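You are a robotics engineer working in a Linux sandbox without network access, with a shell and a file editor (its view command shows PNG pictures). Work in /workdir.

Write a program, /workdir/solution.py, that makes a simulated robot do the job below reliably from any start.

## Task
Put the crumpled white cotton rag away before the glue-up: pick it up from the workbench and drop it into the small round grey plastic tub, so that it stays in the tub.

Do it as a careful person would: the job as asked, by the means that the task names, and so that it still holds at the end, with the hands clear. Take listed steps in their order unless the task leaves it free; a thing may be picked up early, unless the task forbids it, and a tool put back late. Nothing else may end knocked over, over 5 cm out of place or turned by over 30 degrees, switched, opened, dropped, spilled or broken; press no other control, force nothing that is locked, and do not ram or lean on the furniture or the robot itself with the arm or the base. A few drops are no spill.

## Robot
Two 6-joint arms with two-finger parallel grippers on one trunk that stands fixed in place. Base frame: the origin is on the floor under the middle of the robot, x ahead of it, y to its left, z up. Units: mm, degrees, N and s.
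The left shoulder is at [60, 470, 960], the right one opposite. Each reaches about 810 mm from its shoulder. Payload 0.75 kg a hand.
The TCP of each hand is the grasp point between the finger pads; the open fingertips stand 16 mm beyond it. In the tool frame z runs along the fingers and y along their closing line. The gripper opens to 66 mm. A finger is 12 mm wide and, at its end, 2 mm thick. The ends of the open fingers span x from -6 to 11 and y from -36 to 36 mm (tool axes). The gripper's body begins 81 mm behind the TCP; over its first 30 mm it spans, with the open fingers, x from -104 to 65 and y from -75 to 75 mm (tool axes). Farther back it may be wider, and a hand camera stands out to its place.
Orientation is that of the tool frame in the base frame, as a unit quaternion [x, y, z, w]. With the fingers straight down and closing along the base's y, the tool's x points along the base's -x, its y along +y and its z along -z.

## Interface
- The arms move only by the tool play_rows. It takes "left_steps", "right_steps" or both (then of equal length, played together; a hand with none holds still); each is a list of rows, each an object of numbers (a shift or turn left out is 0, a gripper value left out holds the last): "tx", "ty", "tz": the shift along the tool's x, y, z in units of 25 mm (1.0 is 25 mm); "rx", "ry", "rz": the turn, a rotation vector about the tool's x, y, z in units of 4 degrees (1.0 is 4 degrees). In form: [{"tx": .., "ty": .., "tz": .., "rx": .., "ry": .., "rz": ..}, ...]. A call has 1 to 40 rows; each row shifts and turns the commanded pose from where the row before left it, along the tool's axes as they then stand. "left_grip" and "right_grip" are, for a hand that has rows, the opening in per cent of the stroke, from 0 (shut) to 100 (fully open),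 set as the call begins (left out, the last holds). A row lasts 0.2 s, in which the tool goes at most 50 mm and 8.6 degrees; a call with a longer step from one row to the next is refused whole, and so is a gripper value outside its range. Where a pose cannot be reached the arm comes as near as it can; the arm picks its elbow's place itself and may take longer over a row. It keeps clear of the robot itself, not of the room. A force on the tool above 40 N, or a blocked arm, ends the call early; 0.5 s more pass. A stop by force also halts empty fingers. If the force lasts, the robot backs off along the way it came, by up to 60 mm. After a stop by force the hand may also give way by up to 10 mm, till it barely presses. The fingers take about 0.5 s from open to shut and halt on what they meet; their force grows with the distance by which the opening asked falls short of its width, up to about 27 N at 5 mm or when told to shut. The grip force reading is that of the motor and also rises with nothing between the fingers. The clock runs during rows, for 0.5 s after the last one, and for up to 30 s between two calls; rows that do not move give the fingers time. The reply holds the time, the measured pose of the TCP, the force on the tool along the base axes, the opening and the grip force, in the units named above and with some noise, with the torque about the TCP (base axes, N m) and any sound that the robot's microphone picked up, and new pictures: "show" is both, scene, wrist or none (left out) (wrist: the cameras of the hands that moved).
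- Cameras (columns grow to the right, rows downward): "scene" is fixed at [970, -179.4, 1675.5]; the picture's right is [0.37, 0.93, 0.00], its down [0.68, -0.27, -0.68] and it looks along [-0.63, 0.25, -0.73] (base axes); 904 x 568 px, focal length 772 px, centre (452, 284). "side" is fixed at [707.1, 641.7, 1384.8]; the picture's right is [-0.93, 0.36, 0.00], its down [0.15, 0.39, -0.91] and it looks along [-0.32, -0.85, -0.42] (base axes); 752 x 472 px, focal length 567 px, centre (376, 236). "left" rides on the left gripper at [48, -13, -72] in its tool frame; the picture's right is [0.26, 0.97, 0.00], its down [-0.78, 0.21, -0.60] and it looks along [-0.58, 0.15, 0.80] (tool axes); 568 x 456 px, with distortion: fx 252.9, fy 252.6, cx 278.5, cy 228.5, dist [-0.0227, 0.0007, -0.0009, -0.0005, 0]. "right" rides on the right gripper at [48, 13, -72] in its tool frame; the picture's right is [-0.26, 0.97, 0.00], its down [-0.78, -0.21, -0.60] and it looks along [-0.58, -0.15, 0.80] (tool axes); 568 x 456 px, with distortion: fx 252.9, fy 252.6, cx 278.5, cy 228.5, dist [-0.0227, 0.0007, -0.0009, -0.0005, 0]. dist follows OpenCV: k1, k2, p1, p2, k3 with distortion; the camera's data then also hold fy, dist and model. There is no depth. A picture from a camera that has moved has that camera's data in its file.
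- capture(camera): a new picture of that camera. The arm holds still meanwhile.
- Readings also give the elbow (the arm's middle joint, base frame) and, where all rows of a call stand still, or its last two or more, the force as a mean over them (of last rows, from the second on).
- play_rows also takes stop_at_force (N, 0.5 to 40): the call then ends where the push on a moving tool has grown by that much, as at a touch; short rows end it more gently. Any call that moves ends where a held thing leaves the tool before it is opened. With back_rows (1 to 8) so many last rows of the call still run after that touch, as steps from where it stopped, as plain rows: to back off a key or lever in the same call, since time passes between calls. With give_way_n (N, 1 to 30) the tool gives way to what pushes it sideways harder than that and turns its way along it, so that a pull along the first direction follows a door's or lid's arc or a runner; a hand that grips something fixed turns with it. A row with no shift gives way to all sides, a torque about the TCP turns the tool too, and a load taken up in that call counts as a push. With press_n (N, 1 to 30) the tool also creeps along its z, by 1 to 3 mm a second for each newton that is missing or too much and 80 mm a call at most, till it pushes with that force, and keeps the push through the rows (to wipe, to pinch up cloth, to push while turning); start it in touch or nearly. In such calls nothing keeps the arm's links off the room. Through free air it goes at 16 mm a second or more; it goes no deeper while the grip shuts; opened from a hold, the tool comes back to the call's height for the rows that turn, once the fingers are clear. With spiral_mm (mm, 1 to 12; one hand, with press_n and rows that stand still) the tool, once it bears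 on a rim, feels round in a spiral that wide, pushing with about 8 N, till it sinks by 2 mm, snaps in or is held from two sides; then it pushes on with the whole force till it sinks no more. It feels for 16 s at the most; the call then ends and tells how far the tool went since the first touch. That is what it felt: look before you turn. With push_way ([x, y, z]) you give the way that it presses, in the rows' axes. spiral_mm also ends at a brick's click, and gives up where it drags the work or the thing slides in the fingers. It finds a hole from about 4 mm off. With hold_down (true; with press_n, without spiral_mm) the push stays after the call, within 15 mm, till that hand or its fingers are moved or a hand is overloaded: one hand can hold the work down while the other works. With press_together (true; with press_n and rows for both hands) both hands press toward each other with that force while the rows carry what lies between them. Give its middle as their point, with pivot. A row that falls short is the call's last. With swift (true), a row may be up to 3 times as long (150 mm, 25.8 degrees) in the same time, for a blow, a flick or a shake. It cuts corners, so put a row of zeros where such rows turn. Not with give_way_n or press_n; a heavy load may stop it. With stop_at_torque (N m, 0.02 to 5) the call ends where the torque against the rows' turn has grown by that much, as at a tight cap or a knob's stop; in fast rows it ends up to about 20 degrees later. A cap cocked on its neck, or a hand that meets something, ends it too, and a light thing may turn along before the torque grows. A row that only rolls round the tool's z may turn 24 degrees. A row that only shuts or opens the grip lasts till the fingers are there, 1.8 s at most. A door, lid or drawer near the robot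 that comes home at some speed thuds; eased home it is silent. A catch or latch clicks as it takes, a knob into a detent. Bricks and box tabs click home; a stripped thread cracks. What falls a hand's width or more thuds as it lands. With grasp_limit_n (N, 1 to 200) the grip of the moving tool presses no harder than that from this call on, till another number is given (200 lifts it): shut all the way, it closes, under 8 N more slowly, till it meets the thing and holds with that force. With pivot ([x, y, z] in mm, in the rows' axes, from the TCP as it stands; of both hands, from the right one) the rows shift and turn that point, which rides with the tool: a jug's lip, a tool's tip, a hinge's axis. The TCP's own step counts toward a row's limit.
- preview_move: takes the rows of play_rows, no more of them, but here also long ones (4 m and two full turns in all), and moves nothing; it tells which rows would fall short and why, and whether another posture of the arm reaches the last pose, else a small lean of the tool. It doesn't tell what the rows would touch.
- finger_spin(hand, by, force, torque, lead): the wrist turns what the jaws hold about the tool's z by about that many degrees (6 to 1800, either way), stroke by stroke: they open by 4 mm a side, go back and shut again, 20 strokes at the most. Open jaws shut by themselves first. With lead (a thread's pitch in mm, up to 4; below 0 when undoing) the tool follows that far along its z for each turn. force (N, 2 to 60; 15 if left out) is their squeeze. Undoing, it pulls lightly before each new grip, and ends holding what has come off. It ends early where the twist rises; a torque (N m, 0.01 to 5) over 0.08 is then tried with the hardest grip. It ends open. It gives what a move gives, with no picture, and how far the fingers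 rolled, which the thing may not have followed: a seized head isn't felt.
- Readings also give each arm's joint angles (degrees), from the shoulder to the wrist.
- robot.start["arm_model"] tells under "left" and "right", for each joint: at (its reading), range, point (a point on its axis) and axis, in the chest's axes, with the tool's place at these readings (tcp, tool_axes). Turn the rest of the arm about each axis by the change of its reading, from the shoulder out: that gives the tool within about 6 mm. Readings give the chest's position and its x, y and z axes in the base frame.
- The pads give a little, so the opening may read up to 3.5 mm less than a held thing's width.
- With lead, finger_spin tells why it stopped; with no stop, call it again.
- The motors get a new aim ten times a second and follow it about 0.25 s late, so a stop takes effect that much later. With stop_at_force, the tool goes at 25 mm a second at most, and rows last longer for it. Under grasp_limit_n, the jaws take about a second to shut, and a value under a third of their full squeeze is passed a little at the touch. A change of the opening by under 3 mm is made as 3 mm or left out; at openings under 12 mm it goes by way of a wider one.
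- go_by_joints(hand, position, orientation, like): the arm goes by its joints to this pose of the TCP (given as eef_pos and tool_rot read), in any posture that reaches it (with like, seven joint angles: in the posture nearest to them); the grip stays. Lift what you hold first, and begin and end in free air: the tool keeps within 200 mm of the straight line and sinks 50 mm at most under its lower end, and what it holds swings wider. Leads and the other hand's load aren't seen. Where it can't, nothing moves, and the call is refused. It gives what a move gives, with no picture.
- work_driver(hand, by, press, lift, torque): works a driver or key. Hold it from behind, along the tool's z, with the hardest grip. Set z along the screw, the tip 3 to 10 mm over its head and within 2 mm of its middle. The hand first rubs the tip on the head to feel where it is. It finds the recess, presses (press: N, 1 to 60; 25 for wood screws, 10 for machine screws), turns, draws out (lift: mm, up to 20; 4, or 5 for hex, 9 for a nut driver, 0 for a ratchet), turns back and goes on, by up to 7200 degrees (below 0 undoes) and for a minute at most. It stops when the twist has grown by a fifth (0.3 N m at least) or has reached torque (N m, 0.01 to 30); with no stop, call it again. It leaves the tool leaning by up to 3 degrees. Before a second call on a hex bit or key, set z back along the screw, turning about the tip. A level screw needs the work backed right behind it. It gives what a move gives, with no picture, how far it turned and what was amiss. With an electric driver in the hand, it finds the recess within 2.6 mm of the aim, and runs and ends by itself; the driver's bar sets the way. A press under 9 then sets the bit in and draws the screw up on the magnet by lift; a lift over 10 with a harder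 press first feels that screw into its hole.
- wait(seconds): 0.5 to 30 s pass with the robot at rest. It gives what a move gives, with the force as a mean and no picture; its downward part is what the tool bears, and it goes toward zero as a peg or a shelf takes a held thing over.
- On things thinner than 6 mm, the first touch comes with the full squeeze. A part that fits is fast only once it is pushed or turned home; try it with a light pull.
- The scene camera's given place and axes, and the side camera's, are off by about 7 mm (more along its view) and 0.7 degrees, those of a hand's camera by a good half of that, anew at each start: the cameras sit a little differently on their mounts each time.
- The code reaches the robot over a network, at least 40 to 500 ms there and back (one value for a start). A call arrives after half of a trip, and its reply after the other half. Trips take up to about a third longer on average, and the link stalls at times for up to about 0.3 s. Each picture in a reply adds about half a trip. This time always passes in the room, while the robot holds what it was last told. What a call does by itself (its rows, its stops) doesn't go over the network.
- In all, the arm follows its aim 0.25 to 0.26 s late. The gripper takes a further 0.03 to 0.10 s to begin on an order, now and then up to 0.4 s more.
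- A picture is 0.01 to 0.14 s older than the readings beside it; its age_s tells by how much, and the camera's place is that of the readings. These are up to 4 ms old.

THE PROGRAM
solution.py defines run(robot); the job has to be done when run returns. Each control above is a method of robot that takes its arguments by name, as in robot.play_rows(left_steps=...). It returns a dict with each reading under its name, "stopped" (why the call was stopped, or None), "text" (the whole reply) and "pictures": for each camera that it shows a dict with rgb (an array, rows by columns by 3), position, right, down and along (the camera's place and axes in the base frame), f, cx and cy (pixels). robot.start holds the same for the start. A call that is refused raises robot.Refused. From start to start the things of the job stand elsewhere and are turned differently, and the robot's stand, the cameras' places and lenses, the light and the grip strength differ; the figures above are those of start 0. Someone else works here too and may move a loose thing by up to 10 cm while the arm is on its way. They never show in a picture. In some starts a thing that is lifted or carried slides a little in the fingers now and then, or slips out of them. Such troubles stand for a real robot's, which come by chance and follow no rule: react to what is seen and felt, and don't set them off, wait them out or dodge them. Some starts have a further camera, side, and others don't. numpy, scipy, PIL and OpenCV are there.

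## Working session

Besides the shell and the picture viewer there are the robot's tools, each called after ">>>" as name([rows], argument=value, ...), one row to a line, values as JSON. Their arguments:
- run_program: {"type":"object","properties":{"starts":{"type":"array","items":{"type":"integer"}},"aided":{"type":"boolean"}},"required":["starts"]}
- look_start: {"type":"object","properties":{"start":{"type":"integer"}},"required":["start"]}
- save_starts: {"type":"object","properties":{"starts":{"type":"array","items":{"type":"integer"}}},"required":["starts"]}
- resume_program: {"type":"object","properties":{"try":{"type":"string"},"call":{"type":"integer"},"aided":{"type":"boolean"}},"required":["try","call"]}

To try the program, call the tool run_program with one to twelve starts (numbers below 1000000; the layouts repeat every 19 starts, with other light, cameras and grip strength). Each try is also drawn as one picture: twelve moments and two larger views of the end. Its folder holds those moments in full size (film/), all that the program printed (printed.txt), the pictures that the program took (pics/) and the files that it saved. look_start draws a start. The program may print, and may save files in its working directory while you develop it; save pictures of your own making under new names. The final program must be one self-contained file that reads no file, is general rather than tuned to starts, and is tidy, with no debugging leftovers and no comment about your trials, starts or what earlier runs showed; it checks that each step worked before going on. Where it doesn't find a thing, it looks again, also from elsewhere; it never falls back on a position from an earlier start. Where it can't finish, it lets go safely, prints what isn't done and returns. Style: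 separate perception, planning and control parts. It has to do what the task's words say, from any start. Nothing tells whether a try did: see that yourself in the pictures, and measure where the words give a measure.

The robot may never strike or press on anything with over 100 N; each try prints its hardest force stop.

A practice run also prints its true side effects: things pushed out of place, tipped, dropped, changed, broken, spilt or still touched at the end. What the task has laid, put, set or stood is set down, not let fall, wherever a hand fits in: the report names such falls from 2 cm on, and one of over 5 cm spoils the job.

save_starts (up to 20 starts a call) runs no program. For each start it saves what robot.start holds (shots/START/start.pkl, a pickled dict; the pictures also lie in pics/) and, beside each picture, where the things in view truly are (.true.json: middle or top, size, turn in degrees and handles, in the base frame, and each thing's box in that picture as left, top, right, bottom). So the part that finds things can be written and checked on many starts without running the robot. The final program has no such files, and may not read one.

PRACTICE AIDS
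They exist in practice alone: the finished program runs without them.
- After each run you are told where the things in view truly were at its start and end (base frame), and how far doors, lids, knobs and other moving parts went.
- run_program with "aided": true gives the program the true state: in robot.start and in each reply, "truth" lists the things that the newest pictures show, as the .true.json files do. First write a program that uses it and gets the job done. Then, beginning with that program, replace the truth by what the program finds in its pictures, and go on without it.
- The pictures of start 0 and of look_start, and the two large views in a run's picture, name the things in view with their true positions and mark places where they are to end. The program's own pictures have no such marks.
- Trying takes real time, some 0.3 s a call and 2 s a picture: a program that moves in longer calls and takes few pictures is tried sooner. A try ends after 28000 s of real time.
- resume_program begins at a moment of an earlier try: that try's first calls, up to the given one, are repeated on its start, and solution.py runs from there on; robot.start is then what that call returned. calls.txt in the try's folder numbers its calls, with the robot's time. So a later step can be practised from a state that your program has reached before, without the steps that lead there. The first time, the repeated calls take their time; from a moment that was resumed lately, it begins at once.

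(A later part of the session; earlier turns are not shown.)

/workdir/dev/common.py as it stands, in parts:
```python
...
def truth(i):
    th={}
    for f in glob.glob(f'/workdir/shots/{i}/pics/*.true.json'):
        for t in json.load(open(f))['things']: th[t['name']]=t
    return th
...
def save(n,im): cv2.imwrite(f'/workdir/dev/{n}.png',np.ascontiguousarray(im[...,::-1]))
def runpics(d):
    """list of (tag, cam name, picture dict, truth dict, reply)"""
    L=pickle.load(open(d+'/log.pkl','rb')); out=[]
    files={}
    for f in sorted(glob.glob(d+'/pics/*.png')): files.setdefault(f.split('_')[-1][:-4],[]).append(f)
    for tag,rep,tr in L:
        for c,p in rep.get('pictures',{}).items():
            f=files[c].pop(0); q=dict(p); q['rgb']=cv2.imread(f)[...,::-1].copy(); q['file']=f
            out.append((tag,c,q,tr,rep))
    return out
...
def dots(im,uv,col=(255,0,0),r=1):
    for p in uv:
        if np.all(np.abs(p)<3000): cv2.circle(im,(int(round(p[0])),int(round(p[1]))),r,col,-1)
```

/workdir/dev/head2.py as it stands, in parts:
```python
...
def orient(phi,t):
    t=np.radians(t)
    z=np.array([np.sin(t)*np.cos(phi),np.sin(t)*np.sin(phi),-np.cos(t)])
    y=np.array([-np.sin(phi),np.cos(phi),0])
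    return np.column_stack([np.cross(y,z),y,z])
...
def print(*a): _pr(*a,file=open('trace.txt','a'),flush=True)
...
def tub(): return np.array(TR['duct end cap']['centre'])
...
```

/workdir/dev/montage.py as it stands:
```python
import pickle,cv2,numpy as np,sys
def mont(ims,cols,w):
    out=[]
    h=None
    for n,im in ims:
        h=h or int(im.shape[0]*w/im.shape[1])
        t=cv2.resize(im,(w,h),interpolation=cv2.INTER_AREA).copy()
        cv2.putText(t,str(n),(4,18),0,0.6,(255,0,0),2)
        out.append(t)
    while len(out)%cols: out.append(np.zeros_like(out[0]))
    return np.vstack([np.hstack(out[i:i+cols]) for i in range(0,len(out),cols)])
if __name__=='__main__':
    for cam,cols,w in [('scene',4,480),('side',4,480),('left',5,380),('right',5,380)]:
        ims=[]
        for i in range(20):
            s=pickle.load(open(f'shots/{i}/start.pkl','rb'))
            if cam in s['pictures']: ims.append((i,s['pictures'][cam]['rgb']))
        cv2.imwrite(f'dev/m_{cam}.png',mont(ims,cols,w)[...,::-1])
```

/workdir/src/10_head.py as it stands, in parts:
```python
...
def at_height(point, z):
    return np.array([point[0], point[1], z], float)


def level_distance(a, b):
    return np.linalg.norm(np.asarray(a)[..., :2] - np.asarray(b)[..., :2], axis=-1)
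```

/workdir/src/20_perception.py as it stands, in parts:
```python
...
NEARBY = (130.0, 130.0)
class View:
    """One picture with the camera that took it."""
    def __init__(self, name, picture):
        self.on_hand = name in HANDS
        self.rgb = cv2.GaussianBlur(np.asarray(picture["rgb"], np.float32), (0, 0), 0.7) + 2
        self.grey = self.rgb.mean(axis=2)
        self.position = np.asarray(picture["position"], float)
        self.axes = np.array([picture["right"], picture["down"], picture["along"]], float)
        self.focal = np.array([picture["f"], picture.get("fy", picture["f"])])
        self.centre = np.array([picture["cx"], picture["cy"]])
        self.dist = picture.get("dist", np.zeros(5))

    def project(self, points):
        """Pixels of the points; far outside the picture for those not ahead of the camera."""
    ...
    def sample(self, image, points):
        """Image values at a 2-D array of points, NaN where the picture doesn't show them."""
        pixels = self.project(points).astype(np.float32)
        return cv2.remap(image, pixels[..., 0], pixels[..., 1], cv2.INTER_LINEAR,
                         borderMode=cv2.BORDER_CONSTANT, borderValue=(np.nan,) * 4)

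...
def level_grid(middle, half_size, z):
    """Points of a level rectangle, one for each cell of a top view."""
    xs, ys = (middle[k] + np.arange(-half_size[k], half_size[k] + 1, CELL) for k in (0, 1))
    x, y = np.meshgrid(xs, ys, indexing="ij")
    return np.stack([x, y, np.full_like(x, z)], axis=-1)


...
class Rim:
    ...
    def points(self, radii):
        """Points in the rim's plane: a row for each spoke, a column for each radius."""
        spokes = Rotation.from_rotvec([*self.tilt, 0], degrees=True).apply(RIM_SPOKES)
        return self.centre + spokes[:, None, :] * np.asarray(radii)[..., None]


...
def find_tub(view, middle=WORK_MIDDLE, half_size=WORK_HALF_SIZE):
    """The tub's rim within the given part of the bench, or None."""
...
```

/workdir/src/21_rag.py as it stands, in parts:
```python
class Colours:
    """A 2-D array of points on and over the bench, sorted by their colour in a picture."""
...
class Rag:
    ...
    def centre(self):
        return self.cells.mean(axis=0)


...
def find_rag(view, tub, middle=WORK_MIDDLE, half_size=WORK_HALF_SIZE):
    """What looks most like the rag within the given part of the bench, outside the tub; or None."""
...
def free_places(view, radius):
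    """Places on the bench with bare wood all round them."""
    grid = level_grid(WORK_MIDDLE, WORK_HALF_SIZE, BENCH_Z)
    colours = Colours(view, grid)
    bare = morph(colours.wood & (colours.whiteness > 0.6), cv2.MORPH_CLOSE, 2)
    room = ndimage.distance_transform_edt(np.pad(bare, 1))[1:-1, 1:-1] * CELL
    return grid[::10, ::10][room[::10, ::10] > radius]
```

```bash
cd /workdir; cat > src/22_contents.py <<'EOF'


@dataclass
class Contents:
    """Whether cloth lies within the rim, and the way from the tub's middle to cloth across it."""
    filled: bool
    overhang: np.ndarray | None


def look_into(view, rim, debug=None):
    """Judge a picture taken from above the tub."""
    log_grey = np.log(view.grey)

    inside = level_grid(rim.centre, (TUB_INNER, TUB_INNER), rim.centre[2])
    slope = np.hypot(*np.gradient(cv2.GaussianBlur(view.sample(log_grey, inside), (0, 0), 0.7)))
    folds = np.mean(slope[level_distance(inside, rim.centre) < TUB_INNER - 9] > 0.08)

    across = view.sample(log_grey, rim.points(np.arange(TUB_INNER - 3, TUB_OUTER + 3.1, 0.5)))
    edge = np.abs(across[:, 4:] - across[:, :-4]).max(axis=1)
    colours = Colours(view, rim.points(np.arange(TUB_OUTER + 5, TUB_OUTER + 80, 2.0)))
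    cloth = (colours.pale & (colours.whiteness > 0.4)) | (colours.whiteness > 1.25)
    covered = (cloth[:, :3].mean(axis=1) > 0.6) & (edge < 0.25)
    run = ndimage.uniform_filter1d(covered.astype(float), 5, mode="wrap")
    overhang = None
    if run.max() > 0.7:
        overhang = RIM_SPOKES[ndimage.gaussian_filter1d(run, 3, mode="wrap").argmax()]
    if debug is not None:
        debug.update(locals())
    return Contents(folds > 0.08, overhang)
EOF
cat > dev/t_in.py <<'EOF'
from common import *
exec(''.join(open(f).read() for f in sorted(glob.glob('/workdir/src/[12]*.py'))))
ims=[]
for d in sorted(glob.glob('/workdir/runs/010*')):
    for tag,c,p,tr,rep in runpics(d):
        if tag!='top': continue
        v=View(c,p); t=np.array(tr['duct end cap']['centre']); rim=find_tub(v,t,NEARBY); D={}
        k=look_into(v,rim,D)
        print(d[-11:],c,k,'folds %.2f run %.1f'%(D['folds'],D['run'].max()),'edge pct',np.percentile(D['edge'],[5,20,50]).round(2))
        im=cv2.resize(p['rgb'],None,fx=2,fy=2)
        uv=v.project(rim.points([TUB_OUTER+8,TUB_OUTER+14,TUB_OUTER]))*2+.5
        dots(im,uv[D['cloth'][:,:3].mean(1)>0.6,0],(0,0,255),2); dots(im,uv[D['edge']<0.25,2],(255,255,0),2); dots(im,uv[D['covered'],1],(255,0,0),2)
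        q=(v.project(rim.centre)*2).astype(int); im=np.pad(im,((200,200),(200,200),(0,0)))[q[1]:q[1]+400,q[0]:q[0]+400]
        ims.append((d[-7:]+' '+c,im))
save('a',mont(ims,4,400))
EOF
cd dev; python3 -W ignore t_in.py
```

```text
010_start18 left Contents(filled=np.True_, overhang=array([-0.81915204,  0.57357644,  0.        ])) folds 0.23 run 1.0 edge pct [0.03 0.06 0.39]
010_start18 right Contents(filled=np.True_, overhang=array([-0.81915204,  0.57357644,  0.        ])) folds 0.15 run 1.0 edge pct [0.04 0.07 0.48]
/010_start2 left Contents(filled=np.True_, overhang=array([-0.81915204,  0.57357644,  0.        ])) folds 0.17 run 1.0 edge pct [0.02 0.04 0.38]
/010_start2 right Contents(filled=np.True_, overhang=array([-0.81915204,  0.57357644,  0.        ])) folds 0.17 run 1.0 edge pct [0.03 0.07 0.41]
010_start21 left Contents(filled=np.True_, overhang=array([-0.76604444,  0.64278761,  0.        ])) folds 0.11 run 1.0 edge pct [0.01 0.14 0.43]
010_start21 right Contents(filled=np.True_, overhang=array([-0.76604444,  0.64278761,  0.        ])) folds 0.21 run 1.0 edge pct [0.05 0.23 0.65]
010_start25 left Contents(filled=np.True_, overhang=None) folds 0.15 run 0.4 edge pct [0.08 0.18 0.45]
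010_start25 right Contents(filled=np.False_, overhang=None) folds 0.06 run 0.6 edge pct [0.2  0.34 0.49]
/010_start3 left Contents(filled=np.True_, overhang=None) folds 0.56 run 0.2 edge pct [0.17 0.37 0.55]
/010_start3 right Contents(filled=np.True_, overhang=None) folds 0.46 run 0.0 edge pct [0.26 0.32 0.5 ]
010_start31 left Contents(filled=np.True_, overhang=array([-0.25881905, -0.96592583,  0.        ])) folds 0.35 run 1.0 edge pct [0.15 0.27 0.5 ]
010_start31 right Contents(filled=np.True_, overhang=None) folds 0.36 run 0.0 edge pct [0.35 0.4  0.61]
010_start60 left Contents(filled=np.True_, overhang=array([ 0.5      , -0.8660254,  0.       ])) folds 0.59 run 1.0 edge pct [0.07 0.24 0.79]
010_start60 right Contents(filled=np.True_, overhang=array([ 0.25881905, -0.96592583,  0.        ])) folds 0.41 run 1.0 edge pct [0.08 0.22 0.56]
010_start71 left Contents(filled=np.True_, overhang=array([-0.76604444,  0.64278761,  0.        ])) folds 0.34 run 0.8 edge pct [0.03 0.22 0.4 ]
010_start71 right Contents(filled=np.True_, overhang=array([-0.76604444,  0.64278761,  0.        ])) folds 0.43 run 1.0 edge pct [0.04 0.4  0.47]
```

View /workdir/dev/a.png

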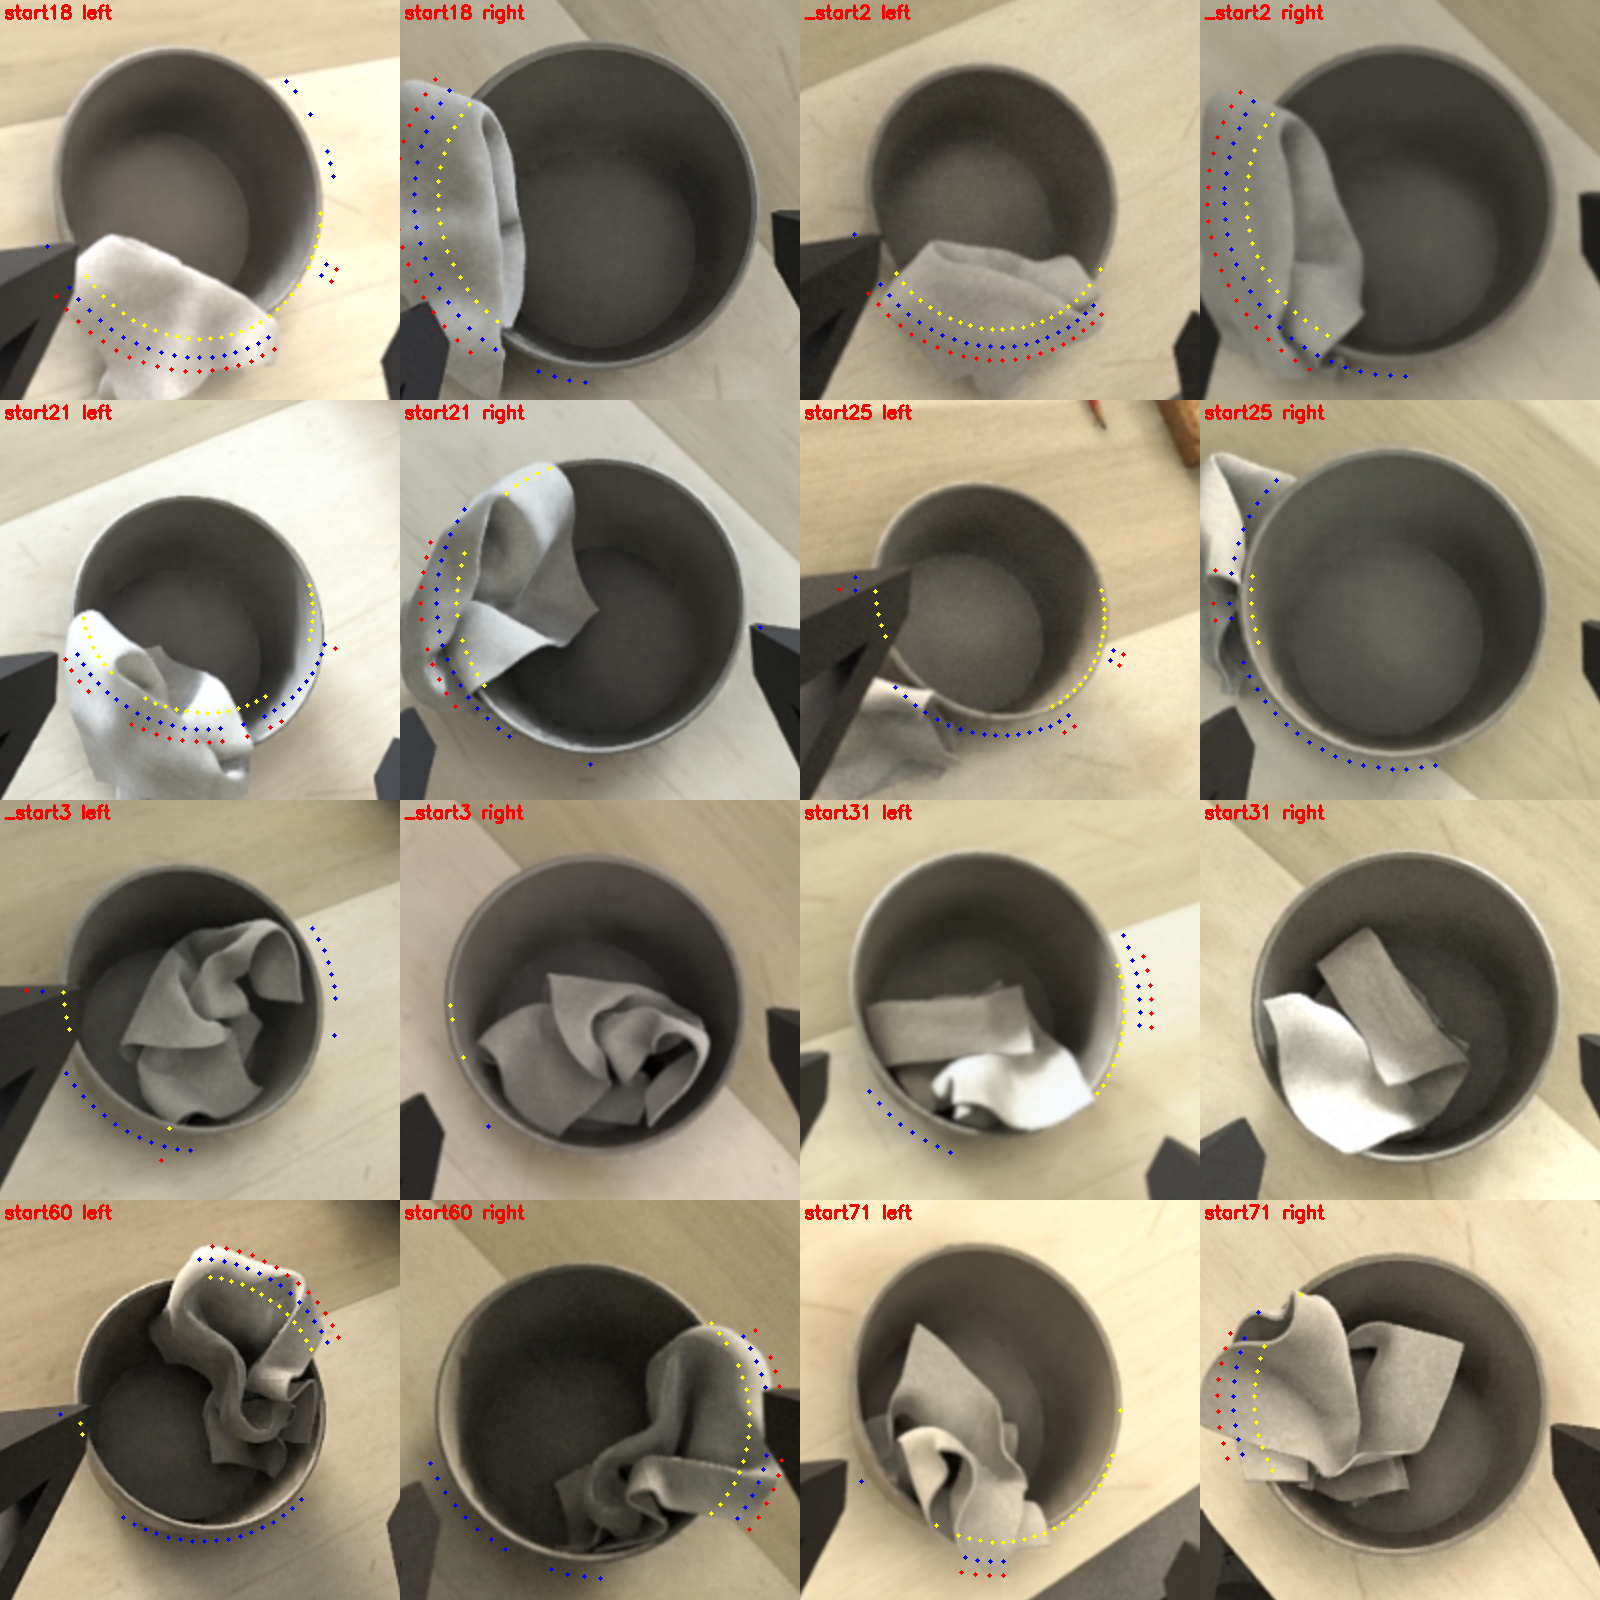

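```bash
cd /workdir; python3 - <<'EOF'
s=open('src/22_contents.py').read()
s=s.replace("cloth = (colours.pale & (colours.whiteness > 0.4)) | (colours.whiteness > 1.25)","cloth = colours.pale & (colours.whiteness > 0.4)").replace("folds > 0.08, overhang","folds > 0.2, overhang")
open('src/22_contents.py','w').write(s)
EOF
cat > src/30_planning.py <<'EOF'


# ------------------------------------------------------------------ planning

SHOULDERS = {"left": np.array([60.0, 470.0, 960.0]), "right": np.array([60.0, -470.0, 960.0])}
TCP_TO_WRIST = 200.0
WRIST_REACH = 592.0
STROKE = 66.0
MAX_LEAN_ON_BENCH = 58.0
MAX_LEAN_OVER_TUB = 68.0
MAX_ROLL = 165.0
CARRY_Z = 1150.0
BENCH_PINCH_Z = BENCH_Z + 7.0

# The hanging rag is about as wide as the tub, and lies outward of the fingers. Brushing it
# along the rim on the way down folds its flaps in: (outward, sideways, above the release).
WAY_IN = ((-35, 0, 80), (-35, 0, 30), (-30, 25, 20), (-25, -25, 12), (-15, 0, 5), (10, 0, 0))


@dataclass(frozen=True)
class Pose:
    """A place of the TCP. The fingers lean from straight down, away from the shoulder;
    swing turns that lean about the vertical, and roll turns the hand about the fingers."""
    position: np.ndarray
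    lean: float = 0.0
    swing: float = 0.0
    roll: float = 0.0


def hand_points(opening):
    """Points all through the room that the hand takes up, in tool axes."""
    tips = opening / 2 + 3
    sections = np.array([(16, -6, 11, tips), (-45, -22, 40, tips + 20), (-80, -25, 40, 75),
                         (-81, -104, 65, 75), (-200, -104, 65, 75)], float)[::-1]
    points = []
    for z in [*np.arange(16, -81, -8.0), *np.arange(-81, -200, -15.0)]:
        low, high, half = (np.interp(z, sections[:, 0], sections[:, k]) for k in (1, 2, 3))
        across = [np.linspace(a, b, 2 + int((b - a) / 12)) for a, b in ((low, high), (-half, half))]
        points += itertools.product(*across, [z])
    return np.array(points)


def wall_clearance(points, tub):
    """The least distance from the points to the tub's wall."""
    beside = np.abs(level_distance(points, tub) - (TUB_INNER + TUB_OUTER) / 2)
    return np.hypot(beside, np.maximum(points[:, 2] - RIM_Z, 0)).min()


class Planner:
    """Poses and paths for one arm."""

    def __init__(self, hand):
        self.shoulder = SHOULDERS[hand]

    def bearing(self, point):
        dx, dy = (point - self.shoulder)[:2]
        return np.degrees(np.arctan2(dy, dx))

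    def beside(self, point, outward, sideways, z):
        """A place at height z, shifted from the point away from the shoulder and across that."""
        shift = Rotation.from_euler("z", self.bearing(point), degrees=True).apply([outward, sideways, 0])
        return at_height(point + shift, z)

    def rotation(self, pose):
        angles = [self.bearing(pose.position) + pose.swing, 180 - pose.lean, pose.roll]
        return Rotation.from_euler("ZYZ", angles, degrees=True)

    def reaches(self, pose):
        wrist = pose.position - self.rotation(pose).apply([0, 0, TCP_TO_WRIST])
        return np.linalg.norm(wrist - self.shoulder) <= WRIST_REACH

    def first_in_reach(self, poses):
        return next((pose for pose in poses if self.reaches(pose)), None)

    def leaning(self, pose, most=MAX_LEAN_OVER_TUB):
        """The pose, leant as much farther as it takes to reach it; None if that is too much."""
        return self.first_in_reach(replace(pose, lean=lean) for lean in np.arange(pose.lean, most + 0.5))

    def pose_from(self, position, rotation):
        """The pose of a hand whose fingers point down or away from the shoulder."""
        local = Rotation.from_euler("z", -self.bearing(position), degrees=True) * rotation
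        finger, closing = local.apply([[0, 0, 1], [0, 1, 0]])
        lean = np.degrees(np.arctan2(finger[0], -finger[2]))
        across = np.hypot(closing[0], closing[2]) * np.sign(closing[0])
        return Pose(position, lean, 0.0, np.degrees(np.arctan2(across, closing[1])))

    def path(self, start, goals, step):
        """Poses a row apart, on arcs about the shoulder, so that they all stay within reach."""
        def polar(pose):
            radius = level_distance(pose.position, self.shoulder)
            return np.array([radius, pose.position[2], self.bearing(pose.position), *astuple(pose)[1:]])

        poses = []
        for goal in goals:
            first, last = polar(start), polar(goal)
            length = np.linalg.norm(goal.position - start.position)
            rows = int(max(length / step, np.abs(last - first)[2:].sum() / 8)) + 1
            for radius, z, bearing, *angles in np.linspace(first, last, rows + 1)[1:]:
                way = np.array([np.cos(np.radians(bearing)), np.sin(np.radians(bearing)), 0])
                poses.append(Pose(at_height(self.shoulder + radius * way, z), *angles))
            start = goal
        return poses

    def lookout(self, point):
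        """Well above and short of the point, with a wide view of it."""
        radius = level_distance(point, self.shoulder)
        return self.leaning(Pose(self.beside(point, np.clip(radius - 230, 250, 600) - radius, 0, 1130)))

    def pointing_at(self, point, height, least_lean, roll=0.0):
        """The fingers point at the point from that much higher up."""
        return self.first_in_reach(
            Pose(self.beside(point, -height * np.tan(np.radians(lean)), 0, point[2] + height), lean, 0.0, roll)
            for lean in range(least_lean, 80))

    def raised(self, pose):
        """As high over the pose as a rag is carried, and a little nearer if it is far out."""
        radius = level_distance(pose.position, self.shoulder)
        inward = np.clip(radius - 680, 0, 60)
        higher = (self.leaning(replace(pose, position=self.beside(pose.position, -inward, 0, z)))
                  for z in np.arange(CARRY_Z, BENCH_Z, -10))
        return next(filter(None, higher))

    def way_into(self, tub):
        """Poses from high over the tub down to the release; None if the tub is too far."""
        for lean in np.arange(0, MAX_LEAN_OVER_TUB + 0.5):
            tilt = np.radians(lean)
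            belly_drop = 40 * np.sin(tilt) - 43 * np.cos(tilt)
            release_z = RIM_Z + max(15, 16 + belly_drop)
            way = [Pose(self.beside(tub, outward, sideways, release_z + up), lean) for outward, sideways, up in WAY_IN]
            if all(self.reaches(pose) for pose in way):
                return [self.raised(way[0]), *way]
        return None

    def pinch(self, spots, costs, tub, opening):
        """The cheapest pose at one of the spots that is in reach and clear of the tub, and its cost."""
        hand = hand_points(opening)
        options = sorted((cost + 0.4 * abs(swing) + 0.1 * abs(roll), index, swing, roll)
                         for index, cost in enumerate(costs)
                         for swing in (0, -20, 20, -40, 40, -60, 60)
                         for roll in (0, -90, 90, -MAX_ROLL, MAX_ROLL) if abs(roll - swing) <= MAX_ROLL)
        for cost, index, swing, roll in options:
            pose = self.leaning(Pose(spots[index], 0.0, swing, roll), MAX_LEAN_ON_BENCH)
            if pose is None:
                continue
            rotation = self.rotation(pose)
            points = rotation.apply(hand) + pose.position
            jaws_level = abs(rotation.apply([0, 1, 0])[2]) < 0.2
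            # The bench stops the fingertips, and with them the hand, above a pose that lies too deep.
            points[:, 2] += max(BENCH_Z - points[hand[:, 2] > 0, 2].min(), 0)
            if jaws_level and points[hand[:, 2] < -30, 2].min() > BENCH_Z + 3 and wall_clearance(points, tub) > 12:
                return pose, cost + 0.3 * pose.lean
        return None, np.inf

    def pinch_on_bench(self, rag):
        """A pinch as near to the middle of the rag as may be."""
        middle = self.beside(rag.centre, 5, 0, BENCH_PINCH_Z)
        shifts = [(dx, dy, 0) for dx in range(-60, 61, 15) for dy in range(-60, 61, 15)]
        spots = [spot for spot in middle + shifts if np.mean(level_distance(rag.cells, spot) < 12) * len(rag.cells) > 40]
        return self.pinch(spots, [level_distance(spot, middle) for spot in spots], rag.tub, STROKE)

    def pinch_in_tub(self, tub, overhang, opening):
        """A pinch inside the tub, below the place where the rag lies over the rim."""
        choices = list(itertools.product((28, 22, 16, 10), (25, 15, 5)))
        spots = [at_height(tub + radius * overhang, RIM_Z - depth) for radius, depth in choices]
        return self.pinch(spots, [3 * (53 - radius - depth) for radius, depth in choices], tub, opening)
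EOF
cat > src/40_control.py <<'EOF'


# ------------------------------------------------------------------- control

ROWS_PER_CALL = 40
ROUNDS = 12
NARROW_OPENING = 42.0
LOOKOUT_POINTS = {"left": ((680, 150), (520, -60), (520, 330)), "right": ((520, -60), (680, 100), (620, -280))}


class Setback(Exception):
    """A step didn't work; the job goes on from what is then seen."""


class Hopeless(Exception):
    """The job can't be finished."""


class Arm:
    """Moves one arm, and keeps track of the pose that it was last told."""

    def __init__(self, robot, name):
        self.robot = robot
        self.name = name
        self.plan = Planner(name)
        self.read(robot.start)
        self.pose = self.plan.pose_from(self.position, self.rotation)
        self.told = (self.position, self.rotation)
        self.home = self.pose
        self.opening = STROKE

    def read(self, reply):
        self.position = np.array(reply[f"{self.name}_eef_pos"], float)
        self.rotation = Rotation.from_quat(reply[f"{self.name}_tool_rot"])
        self.width = reply[f"{self.name}_width"]
        self.joints = reply[f"{self.name}_joint angles"]

    @property
    def holds(self):
        return self.opening == 0 and self.width > 0.7

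    def play(self, poses):
        """Play a row for each pose; returns why the arm stopped early, if it did."""
        rows = []
        for pose in poses:
            position, rotation = self.told
            self.told = (pose.position, self.plan.rotation(pose))
            shift = rotation.inv().apply(pose.position - position) / 25
            turn = (rotation.inv() * self.told[1]).as_rotvec(degrees=True) / 4
            rows.append(dict(zip(("tx", "ty", "tz", "rx", "ry", "rz"), map(float, [*shift, *turn]))))
        reply = self.robot.play_rows(**{f"{self.name}_steps": rows, f"{self.name}_grip": 100 * self.opening / STROKE})
        self.read(reply)
        self.pose = poses[-1]
        return reply["stopped"]

    def move(self, *goals, step=25.0):
        if None in goals:
            raise Setback(f"a pose is out of the {self.name} arm's reach")
        path = self.plan.path(self.pose, goals, step)
        for first in range(0, len(path), ROWS_PER_CALL):
            passed = [self.pose, *path[first:first + ROWS_PER_CALL]]
            stopped = self.play(passed[1:])
            if stopped or level_distance(self.position, self.pose.position) > 30:
                self.start_afresh(passed)
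                raise Setback(f"the {self.name} arm stopped: {stopped or 'it is off its path'}")

    def start_afresh(self, passed):
        """After a stop the commanded pose is unknown: rise into free air and set it anew."""
        def gap(pose):
            turn = (self.plan.rotation(pose).inv() * self.rotation).magnitude()
            return np.linalg.norm(pose.position - self.position) + 200 * turn

        self.pose = min(passed, key=gap)
        self.told = (self.pose.position, self.plan.rotation(self.pose))
        if self.pose.position[2] < RIM_Z + 130:
            self.play(self.plan.path(self.pose, [self.plan.raised(self.pose)], 20.0))
        position, rotation = self.told
        self.read(self.robot.go_by_joints(hand=self.name, position=position.tolist(),
                                          orientation=rotation.as_quat().tolist(), like=self.joints))

    def grip(self, opening):
        self.opening = opening
        stopped = self.play([self.pose] * 2)
        if stopped:
            self.start_afresh([self.pose])
            raise Setback(f"the {self.name} hand stopped: {stopped}")

    def rise(self):
        if self.pose.position[2] < RIM_Z + 130:
            self.move(self.plan.raised(self.pose), step=20.0)

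    def pinch(self, pose, opening):
        """Come down on the rag, take it and lift it."""
        above = self.plan.leaning(replace(pose, position=at_height(pose.position, RIM_Z + 40)), 80)
        if pose.swing or pose.roll or opening != self.opening:
            self.opening = opening
            self.rise()
            self.move(self.plan.raised(pose))
        self.move(above, step=15.0)
        self.move(pose, step=10.0)
        if self.position[2] > pose.position[2] + 12:
            # The fingertips bear on something; they close more freely with less push.
            self.move(replace(pose, position=at_height(pose.position, self.position[2] - 9)))
        self.grip(0.0)
        self.move(above, self.plan.raised(pose), step=15.0)
        if not self.holds:
            raise Setback("the fingers came up empty")

    def let_go(self):
        """Open part way, so as to stay clear of the tub's wall, and rise."""
        self.grip(NARROW_OPENING)
        if self.width < NARROW_OPENING / 2:
            raise Setback("the fingers didn't open")
        self.rise()
        self.grip(STROKE)


class Job:
    """Does the steps in turn, and after each setback goes on from how things then stand."""

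    def __init__(self, robot):
        self.robot = robot
        self.arms = [Arm(robot, name) for name in HANDS]
        self.fixed_cameras = [name for name in ("scene", "side") if name in robot.start["pictures"]]
        self.tub = None
        self.corrections = {}
        self.aimed_with = None
        self.rag_left_at = None
        self.misses = 0
        self.progress = "the rag is not in the tub"

    def other(self, arm):
        return self.arms[1 - self.arms.index(arm)]

    def view(self, camera):
        return View(camera, self.robot.capture(camera=camera)["pictures"][camera])

    def views_from_everywhere(self):
        """Pictures from the cameras as they stand, and then from the free hands' lookouts."""
        free = [arm for arm in self.arms if not arm.holds]
        for camera in self.fixed_cameras + [arm.name for arm in free]:
            yield self.view(camera)
        for arm in free:
            self.corrections.pop(arm.name, None)
            for point in LOOKOUT_POINTS[arm.name]:
                arm.rise()
                arm.move(arm.plan.lookout(at_height(point, BENCH_Z)))
                yield self.view(arm.name)
            arm.move(arm.home)
        for camera in self.fixed_cameras:
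            yield self.view(camera)

    def search_tub(self):
        for view in self.views_from_everywhere():
            rim = find_tub(view)
            if rim:
                self.tub = at_height(rim.centre + self.corrections.get(view.name, 0), RIM_Z)
                return
        raise Hopeless("the tub was not found")

    def search_rag(self):
        best = None
        for view in self.views_from_everywhere():
            rag = find_rag(view, self.tub)
            if rag and (best is None or rag.score > best.score):
                best = rag
            if best and best.score > 0.68:
                break
        return best

    def follow_tub(self, cameras):
        """Update the tub's place from the first camera that sees it; how far it has moved, or None."""
        for camera in cameras:
            rim = find_tub(self.view(camera), self.tub, NEARBY)
            if rim:
                tub = at_height(rim.centre + self.corrections.get(camera, 0), RIM_Z)
                shift = level_distance(tub, self.tub)
                if shift > 8:
                    self.tub = tub
                return shift
        return None

    def watching_cameras(self, arm):
        cameras = ["scene", self.other(arm).name, "side"]
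        return [camera for camera in cameras if camera in self.corrections] or self.fixed_cameras

    def stand_by(self, arm):
        """Put a free hand out of the way, where it has the tub in view."""
        lookout = arm.plan.lookout(self.tub)
        if np.linalg.norm(lookout.position - arm.pose.position) > 25 or arm.pose.roll or arm.pose.swing:
            self.corrections.pop(arm.name, None)
            arm.rise()
            arm.move(lookout)

    def learn_correction(self, camera):
        rim = find_tub(self.view(camera), self.tub, NEARBY)
        self.corrections.pop(camera, None)
        if rim and level_distance(rim.centre, self.tub) < 70:
            self.corrections[camera] = self.tub - rim.centre

    def close_look_at_tub(self, arm, height, least_lean, roll=0.0):
        """Centre the hand's camera on the tub; its picture, and the rim in it."""
        self.stand_by(self.other(arm))
        self.corrections.pop(arm.name, None)
        arm.rise()
        for _ in range(3):
            pose = arm.plan.pointing_at(self.tub, height, least_lean, roll)
            arm.move(arm.plan.raised(pose), pose)
            view = self.view(arm.name)
            rim = find_tub(view, self.tub, NEARBY)
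            if rim is None:
                break
            shift = level_distance(rim.centre, self.tub)
            self.tub = at_height(rim.centre, RIM_Z)
            if shift < 22:
                return view, rim
        self.stand_by(arm)
        self.search_tub()
        raise Setback("the tub was not where the hand looked")

    def aim(self, arm):
        """Find the tub with the hand that is to go into it, and set the other cameras right by that."""
        self.close_look_at_tub(arm, 80, 42)
        for camera in self.fixed_cameras + [self.other(arm).name]:
            self.learn_correction(camera)
        self.aimed_with = arm

    def inspect(self):
        arm = min(self.arms, key=lambda arm: level_distance(self.tub, arm.plan.shoulder))
        self.follow_tub(self.fixed_cameras)
        self.aimed_with = None
        roll = MAX_ROLL if arm.name == "right" else -MAX_ROLL
        return look_into(*self.close_look_at_tub(arm, 165, 14, roll))

    def choose_arm(self, rag):
        def cost(arm):
            way = arm.plan.way_into(self.tub)
            return arm.plan.pinch_on_bench(rag)[1] + (0.3 * way[-1].lean if way else 100)

        costs = [cost(arm) for arm in self.arms]
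        if np.isinf(min(costs)):
            return min(self.arms, key=lambda arm: level_distance(rag.centre, arm.plan.shoulder))
        return self.arms[np.argmin(costs)]

    def pick_from_bench(self, rag):
        arm = self.choose_arm(rag)
        if self.aimed_with is not arm and arm.plan.way_into(self.tub):
            self.aim(arm)
        self.stand_by(self.other(arm))
        for _ in range(4):
            place = rag.centre
            pose = arm.plan.pointing_at(place, 90, 40)
            arm.rise()
            arm.move(arm.plan.raised(pose), pose)
            self.follow_tub(self.watching_cameras(arm))
            rag = find_rag(self.view(arm.name), self.tub, place, (200, 200))
            if rag is None:
                raise Setback("the rag was not where the hand looked")
            if level_distance(rag.centre, place) < 30:
                break
        pose, _ = arm.plan.pinch_on_bench(rag)
        if pose is None:
            raise Setback("the fingers can't get at the rag")
        self.rag_left_at = pose.position
        arm.pinch(replace(pose, position=pose.position - min(4 * self.misses, 12) * UP), STROKE)

    def pick_from_rim(self, overhang):
        arm = min(self.arms, key=lambda arm: arm.plan.pinch_in_tub(self.tub, overhang, NARROW_OPENING)[1])
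        self.aim(arm)
        pose, _ = arm.plan.pinch_in_tub(self.tub, overhang, NARROW_OPENING)
        if pose is None:
            raise Setback("the fingers can't get into the tub")
        arm.pinch(pose, NARROW_OPENING)

    def carry(self, arm, *goals, step=25.0):
        try:
            arm.move(*goals, step=step)
        finally:
            self.rag_left_at = arm.position
        if not arm.holds:
            raise Setback("the rag slipped out")

    def put_in_tub(self, arm):
        helper = self.other(arm)
        for _ in range(5):
            self.stand_by(helper)
            if helper.name not in self.corrections:
                self.learn_correction(helper.name)
            way = arm.plan.way_into(self.tub)
            if way is None:
                return self.pass_on(arm)
            self.carry(arm, way[0])
            shift = self.follow_tub(self.watching_cameras(arm))
            if shift is None:
                self.carry(arm, arm.plan.lookout(self.tub))
                self.search_tub()
            elif shift <= 8:
                self.carry(arm, way[1], step=15.0)
                self.carry(arm, *way[2:], step=8.0)
                return arm.let_go()
        raise Setback("the tub didn't stay in its place")

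    def pass_on(self, arm):
        """Lay the rag down where the other hand, which reaches the tub, can take it."""
        helper = self.other(arm)
        places = np.vstack([free_places(self.view(camera), 80) for camera in self.fixed_cameras])
        reach = np.maximum(*(level_distance(places, each.plan.shoulder) for each in self.arms))
        fit = (level_distance(places, self.tub) > 190) & (reach < 740)
        if helper.plan.way_into(self.tub) is None or not fit.any():
            raise Hopeless("the tub is out of reach")
        pose = arm.plan.leaning(Pose(at_height(places[fit][reach[fit].argmin()], BENCH_Z + 35)))
        self.carry(arm, arm.plan.raised(pose))
        self.carry(arm, pose, step=12.0)
        arm.let_go()

    def round(self):
        """Take the next step; True once the rag is seen to lie in the tub."""
        holder = next((arm for arm in self.arms if arm.holds), None)
        if holder:
            self.put_in_tub(holder)
            return False
        for arm in self.arms:
            if arm.opening != STROKE:
                arm.rise()
                arm.grip(STROKE)
        if self.tub is None:
            self.search_tub()
        if self.rag_left_at is not None:
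            if level_distance(self.rag_left_at, self.tub) < 180:
                contents = self.inspect()
                if contents.overhang is None and contents.filled:
                    return True
                if contents.overhang is not None and self.misses % 3 < 2:
                    self.progress = "the rag lies partly over the tub's rim"
                    self.pick_from_rim(contents.overhang)
                    return False
            for arm in self.arms:
                self.stand_by(arm)
        rag = self.search_rag()
        if rag is None:
            self.rag_left_at = self.tub
            raise Setback("the rag was not found")
        self.pick_from_bench(rag)
        return False

    def work(self):
        for _ in range(ROUNDS):
            try:
                if self.round():
                    return True
            except Setback as setback:
                print(f"Setback: {setback}.")
                self.misses += "empty" in str(setback)
        return False

    def withdraw(self):
        for arm in self.arms:
            arm.rise()
            arm.opening = STROKE
            arm.move(arm.home)


def run(robot):
    job = Job(robot)
    done = job.work()
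    job.withdraw()
    print("The rag lies in the tub." if done else f"Not done: {job.progress}.")
EOF
sed -i 's/^        self.on_hand = name in HANDS/        self.name = name\n        self.on_hand = name in HANDS/' src/20_perception.py
cat > dev/harness.py <<'EOF'


# ---- DEV HARNESS
import pickle as _pk, traceback as _tb, sys as _sys, time as _time
_LOG=[]; _TR={}
def _t(*a):
    with open('trace.txt','a') as f: print(*a,file=f,flush=True)
def _who():
    f=_sys._getframe(2); n=[]
    while f:
        if f.f_code.co_name not in ('run','_run','play','move','work','round','view','<module>','carry','<listcomp>','<genexpr>','w') and 'self' in f.f_locals and type(f.f_locals['self']).__name__ in('Job','Arm'): n.append(f.f_code.co_name)
        f=f.f_back
    return '/'.join(n[::-1])
def _note(tag,rep):
    for t in rep.get('truth') or []: _TR[t['name']]=t
    _LOG.append((tag,{k:(v if k!='pictures' else {c:{a:b for a,b in p.items() if a!='rgb'} for c,p in v.items()}) for k,v in rep.items()},dict(_TR)))
def _truth():
    if 'cotton rag' not in _TR or 'duct end cap' not in _TR: return ''
    r=_TR['cotton rag']; t=_TR['duct end cap']['centre']
    return f"TRUE rag {r['centre']} top {r['top_z']} tub {t[:2]} corners {[(round(float(np.hypot(c[0]-t[0],c[1]-t[1]))),int(c[2])) for c in r['own_corners']]}"
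class _Proxy:
    def __init__(s,r): s._r=r; s.start=r.start; s.Refused=r.Refused; _note('start',r.start); _t('start',_truth())
    def __getattr__(s,name):
        def w(**kw):
            who=_who(); rep=getattr(s._r,name)(**kw); _note(who,rep)
            if name=='capture': _t('   cap',kw['camera'],who,_truth())
            else:
                h=kw.get('hand') or ('left' if 'left_steps' in kw else 'right'); a=[a for a in _JOB[0].arms if a.name==h][0]
                ex=[l for l in rep['text'].split('\n') if l and not l.startswith(('left_','right_','chest','time','left joints','right joints','stopped'))]
                _t(h[0],name if name!='play_rows' else len(kw[h+'_steps']),who,'t',rep['time'],'cmd',np.round(a.told[0]),'err',np.round(np.array(rep[h+'_eef_pos'])-a.told[0]),'lean',round(float(np.degrees(np.arccos(min(1,-a.told[1].as_matrix()[2,2]))))),'F',np.round(rep[h+'_wrist_force']),'w',rep[h+'_width'],rep['stopped'] or '',ex or '')
            return rep
        return w
_JOB=[None]
_init=Job.__init__
def _ji(self,robot): _JOB[0]=self; _init(self,robot)
Job.__init__=_ji
def _wrap(name,fmt):
    f=globals()[name]
    def g(*a,**k):
        r=f(*a,**k); _t('      ',name,a[0].name,'->',fmt(r) if r is not None else None); return r
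    globals()[name]=g
_wrap('find_tub',lambda r:f"{r.centre.round()} tilt {r.tilt.round(1)} seen {r.seen.mean():.2f}")
_wrap('find_rag',lambda r:f"{r.centre.round()} area {len(r.cells)*4} score {r.score:.2f}")
_wrap('look_into',str)
_si=Setback.__init__
def _sb(self,*a): _t('!! SETBACK',*a); Exception.__init__(self,*a)
Setback.__init__=_sb
_run=run
def run(robot):
    rng=np.random.default_rng(int(abs(robot.start['pictures']['scene']['position'][0])*10))
    if '_inject' in globals(): _inject(robot,rng)
    try: _run(_Proxy(robot))
    except Exception: _t(_tb.format_exc()); raise
    finally: _pk.dump(_LOG,open('log.pkl','wb'))
EOF
cat > dev/build.sh <<'EOF'
#!/bin/bash
# build.sh [clean | dev [inject file]]
cd /workdir
cat src/[0-9]*.py > solution.py
if [ "$1" = dev ]; then cat dev/harness.py >> solution.py; [ -n "$2" ] && cat dev/$2 >> solution.py; fi
python3 -m py_compile solution.py && echo built $@
EOF
chmod +x dev/build.sh; dev/build.sh dev
cd dev; python3 - <<'EOF'
from common import *
import time
exec(''.join(open(f).read() for f in sorted(glob.glob('/workdir/src/[0-9]*.py'))))
np.set_printoptions(precision=1,suppress=True)
from head2 import orient
P=Planner('left'); p=Pose(np.array([684,117,908.]),40)
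print(np.abs(P.rotation(p).as_matrix()-orient(np.radians(P.bearing(p.position)),40)).max())
for h in HANDS:
    s=start(0); P=Planner(h); R=Rotation.from_quat(s[h+'_tool_rot']); q=P.pose_from(np.array(s[h+'_eef_pos']),R); print(q,np.degrees((P.rotation(q).inv()*R).magnitude()))
P=Planner('left')
for i in range(19):
    t=truth(i); tub=at_height(t['duct end cap']['centre'],965); t0=time.time()
    rag=find_rag(View('scene',start(i)['pictures']['scene']),tub)
    w=P.way_into(tub); t1=time.time(); pl=P.pinch_on_bench(rag); t2=time.time(); pr=Planner('right').pinch_on_bench(rag)
    print(i,round(level_distance(tub,P.shoulder)),w and (w[0].position[2],w[0].lean,w[-1].lean,w[-1].position[2].round()),pl,pr[1],'%.2f %.2f %.2f'%(t1-t0,t2-t1,time.time()-t2))
EOF
```

```text
built dev
2.220446049250313e-16
Pose(position=array([ 267.8,  112.6, 1151.7]), lean=np.float64(-0.6681154634096867), swing=0.0, roll=np.float64(-59.710724533308785)) 0.008533960432351302
Pose(position=array([ 269.3, -107.8, 1151.4]), lean=np.float64(-0.6107486271089355), swing=0.0, roll=np.float64(59.97871605612596)) 0.08823029750337787
0 721 (np.float64(1150.0), np.float64(58.0), np.float64(53.0), np.float64(987.0)) (Pose(position=array([666.1, 108.5, 907. ]), lean=np.float64(38.0), swing=0, roll=0), np.float64(11.4)) inf 0.24 0.01 1.56
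1 664 (np.float64(1150.0), np.float64(45.0), np.float64(34.0), np.float64(980.0)) (Pose(position=array([705.5, 177.1, 907. ]), lean=np.float64(39.0), swing=0, roll=0), np.float64(11.7)) inf 0.27 0.01 2.23
2 694 (np.float64(1150.0), np.float64(52.0), np.float64(43.0), np.float64(980.0)) (Pose(position=array([691.9, 110.6, 907. ]), lean=np.float64(46.0), swing=0, roll=0), np.float64(13.799999999999999)) inf 0.24 0.01 1.97
3 708 (np.float64(1150.0), np.float64(56.0), np.float64(48.0), np.float64(982.0)) (Pose(position=array([677.1, 124.3, 907. ]), lean=np.float64(39.0), swing=0, roll=0), np.float64(11.7)) inf 0.24 0.01 1.88
4 716 (np.float64(1150.0), np.float64(58.0), np.float64(51.0), np.float64(985.0)) (Pose(position=array([696.6, 102.4, 907. ]), lean=np.float64(49.0), swing=0, roll=0), np.float64(14.7)) inf 0.23 0.01 1.77
5 723 (np.float64(1150.0), np.float64(58.0), np.float64(53.0), np.float64(987.0)) (Pose(position=array([716.5, 157.4, 907. ]), lean=np.float64(46.0), swing=0, roll=0), np.float64(13.799999999999999)) inf 0.18 0.01 1.27
6 746 (np.float64(1150.0), np.float64(63.0), np.float64(63.0), np.float64(997.0)) (Pose(position=array([669.6,  56.9, 907. ]), lean=np.float64(49.0), swing=0, roll=0), np.float64(14.7)) inf 0.19 0.01 1.23
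7 694 (np.float64(1150.0), np.float64(52.0), np.float64(43.0), np.float64(980.0)) (Pose(position=array([667.6, 175. , 907. ]), lean=np.float64(29.0), swing=0, roll=0), np.float64(8.7)) inf 0.22 0.01 1.37
8 699 (np.float64(1150.0), np.float64(54.0), np.float64(45.0), np.float64(980.0)) (Pose(position=array([683.1, 123.7, 907. ]), lean=np.float64(41.0), swing=0, roll=0), np.float64(12.299999999999999)) inf 0.20 0.01 1.22
9 653 (np.float64(1150.0), np.float64(42.0), np.float64(31.0), np.float64(980.0)) (Pose(position=array([729.5, 150.2, 907. ]), lean=np.float64(51.0), swing=0, roll=0), np.float64(15.299999999999999)) inf 0.31 0.01 2.03
10 699 (np.float64(1150.0), np.float64(54.0), np.float64(45.0), np.float64(980.0)) (Pose(position=array([744.7, 168.9, 907. ]), lean=np.float64(54.0), swing=0, roll=0), np.float64(16.2)) inf 0.22 0.01 2.04
11 644 (np.float64(1150.0), np.float64(40.0), np.float64(29.0), np.float64(980.0)) (Pose(position=array([698.4, 207.3, 907. ]), lean=np.float64(34.0), swing=0, roll=0), np.float64(10.2)) inf 0.28 0.01 1.91
12 661 (np.float64(1150.0), np.float64(44.0), np.float64(34.0), np.float64(980.0)) (Pose(position=array([685.2, 125.6, 907. ]), lean=np.float64(41.0), swing=0, roll=0), np.float64(12.299999999999999)) inf 0.23 0.01 2.03
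13 733 (np.float64(1150.0), np.float64(58.0), np.float64(58.0), np.float64(992.0)) (Pose(position=array([739.4, 168.6, 907. ]), lean=np.float64(52.0), swing=0, roll=0), np.float64(15.6)) inf 0.27 0.01 2.05
14 621 (np.float64(1150.0), np.float64(35.0), np.float64(23.0), np.float64(980.0)) (Pose(position=array([705. , 157.4, 907. ]), lean=np.float64(42.0), swing=0, roll=0), np.float64(12.6)) inf 0.29 0.01 2.15
15 692 (np.float64(1150.0), np.float64(52.0), np.float64(43.0), np.float64(980.0)) (Pose(position=array([685.7, 167.9, 907. ]), lean=np.float64(35.0), swing=0, roll=0), np.float64(10.5)) inf 0.27 0.01 1.38
16 707 (np.float64(1150.0), np.float64(56.0), np.float64(47.0), np.float64(981.0)) (Pose(position=array([673.7,  64.9, 907. ]), lean=np.float64(49.0), swing=0, roll=0), np.float64(14.7)) inf 0.26 0.01 1.07
17 726 (np.float64(1150.0), np.float64(58.0), np.float64(55.0), np.float64(989.0)) (Pose(position=array([697.5, 209.6, 907. ]), lean=np.float64(33.0), swing=0, roll=0), np.float64(9.9)) inf 0.28 0.01 1.95
18 607 (np.float64(1150.0), np.float64(31.0), np.float64(19.0), np.float64(980.0)) (Pose(position=array([687.5, 111.1, 907. ]), lean=np.float64(44.0), swing=0, roll=0), np.float64(13.2)) inf 0.29 0.01 1.99
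```

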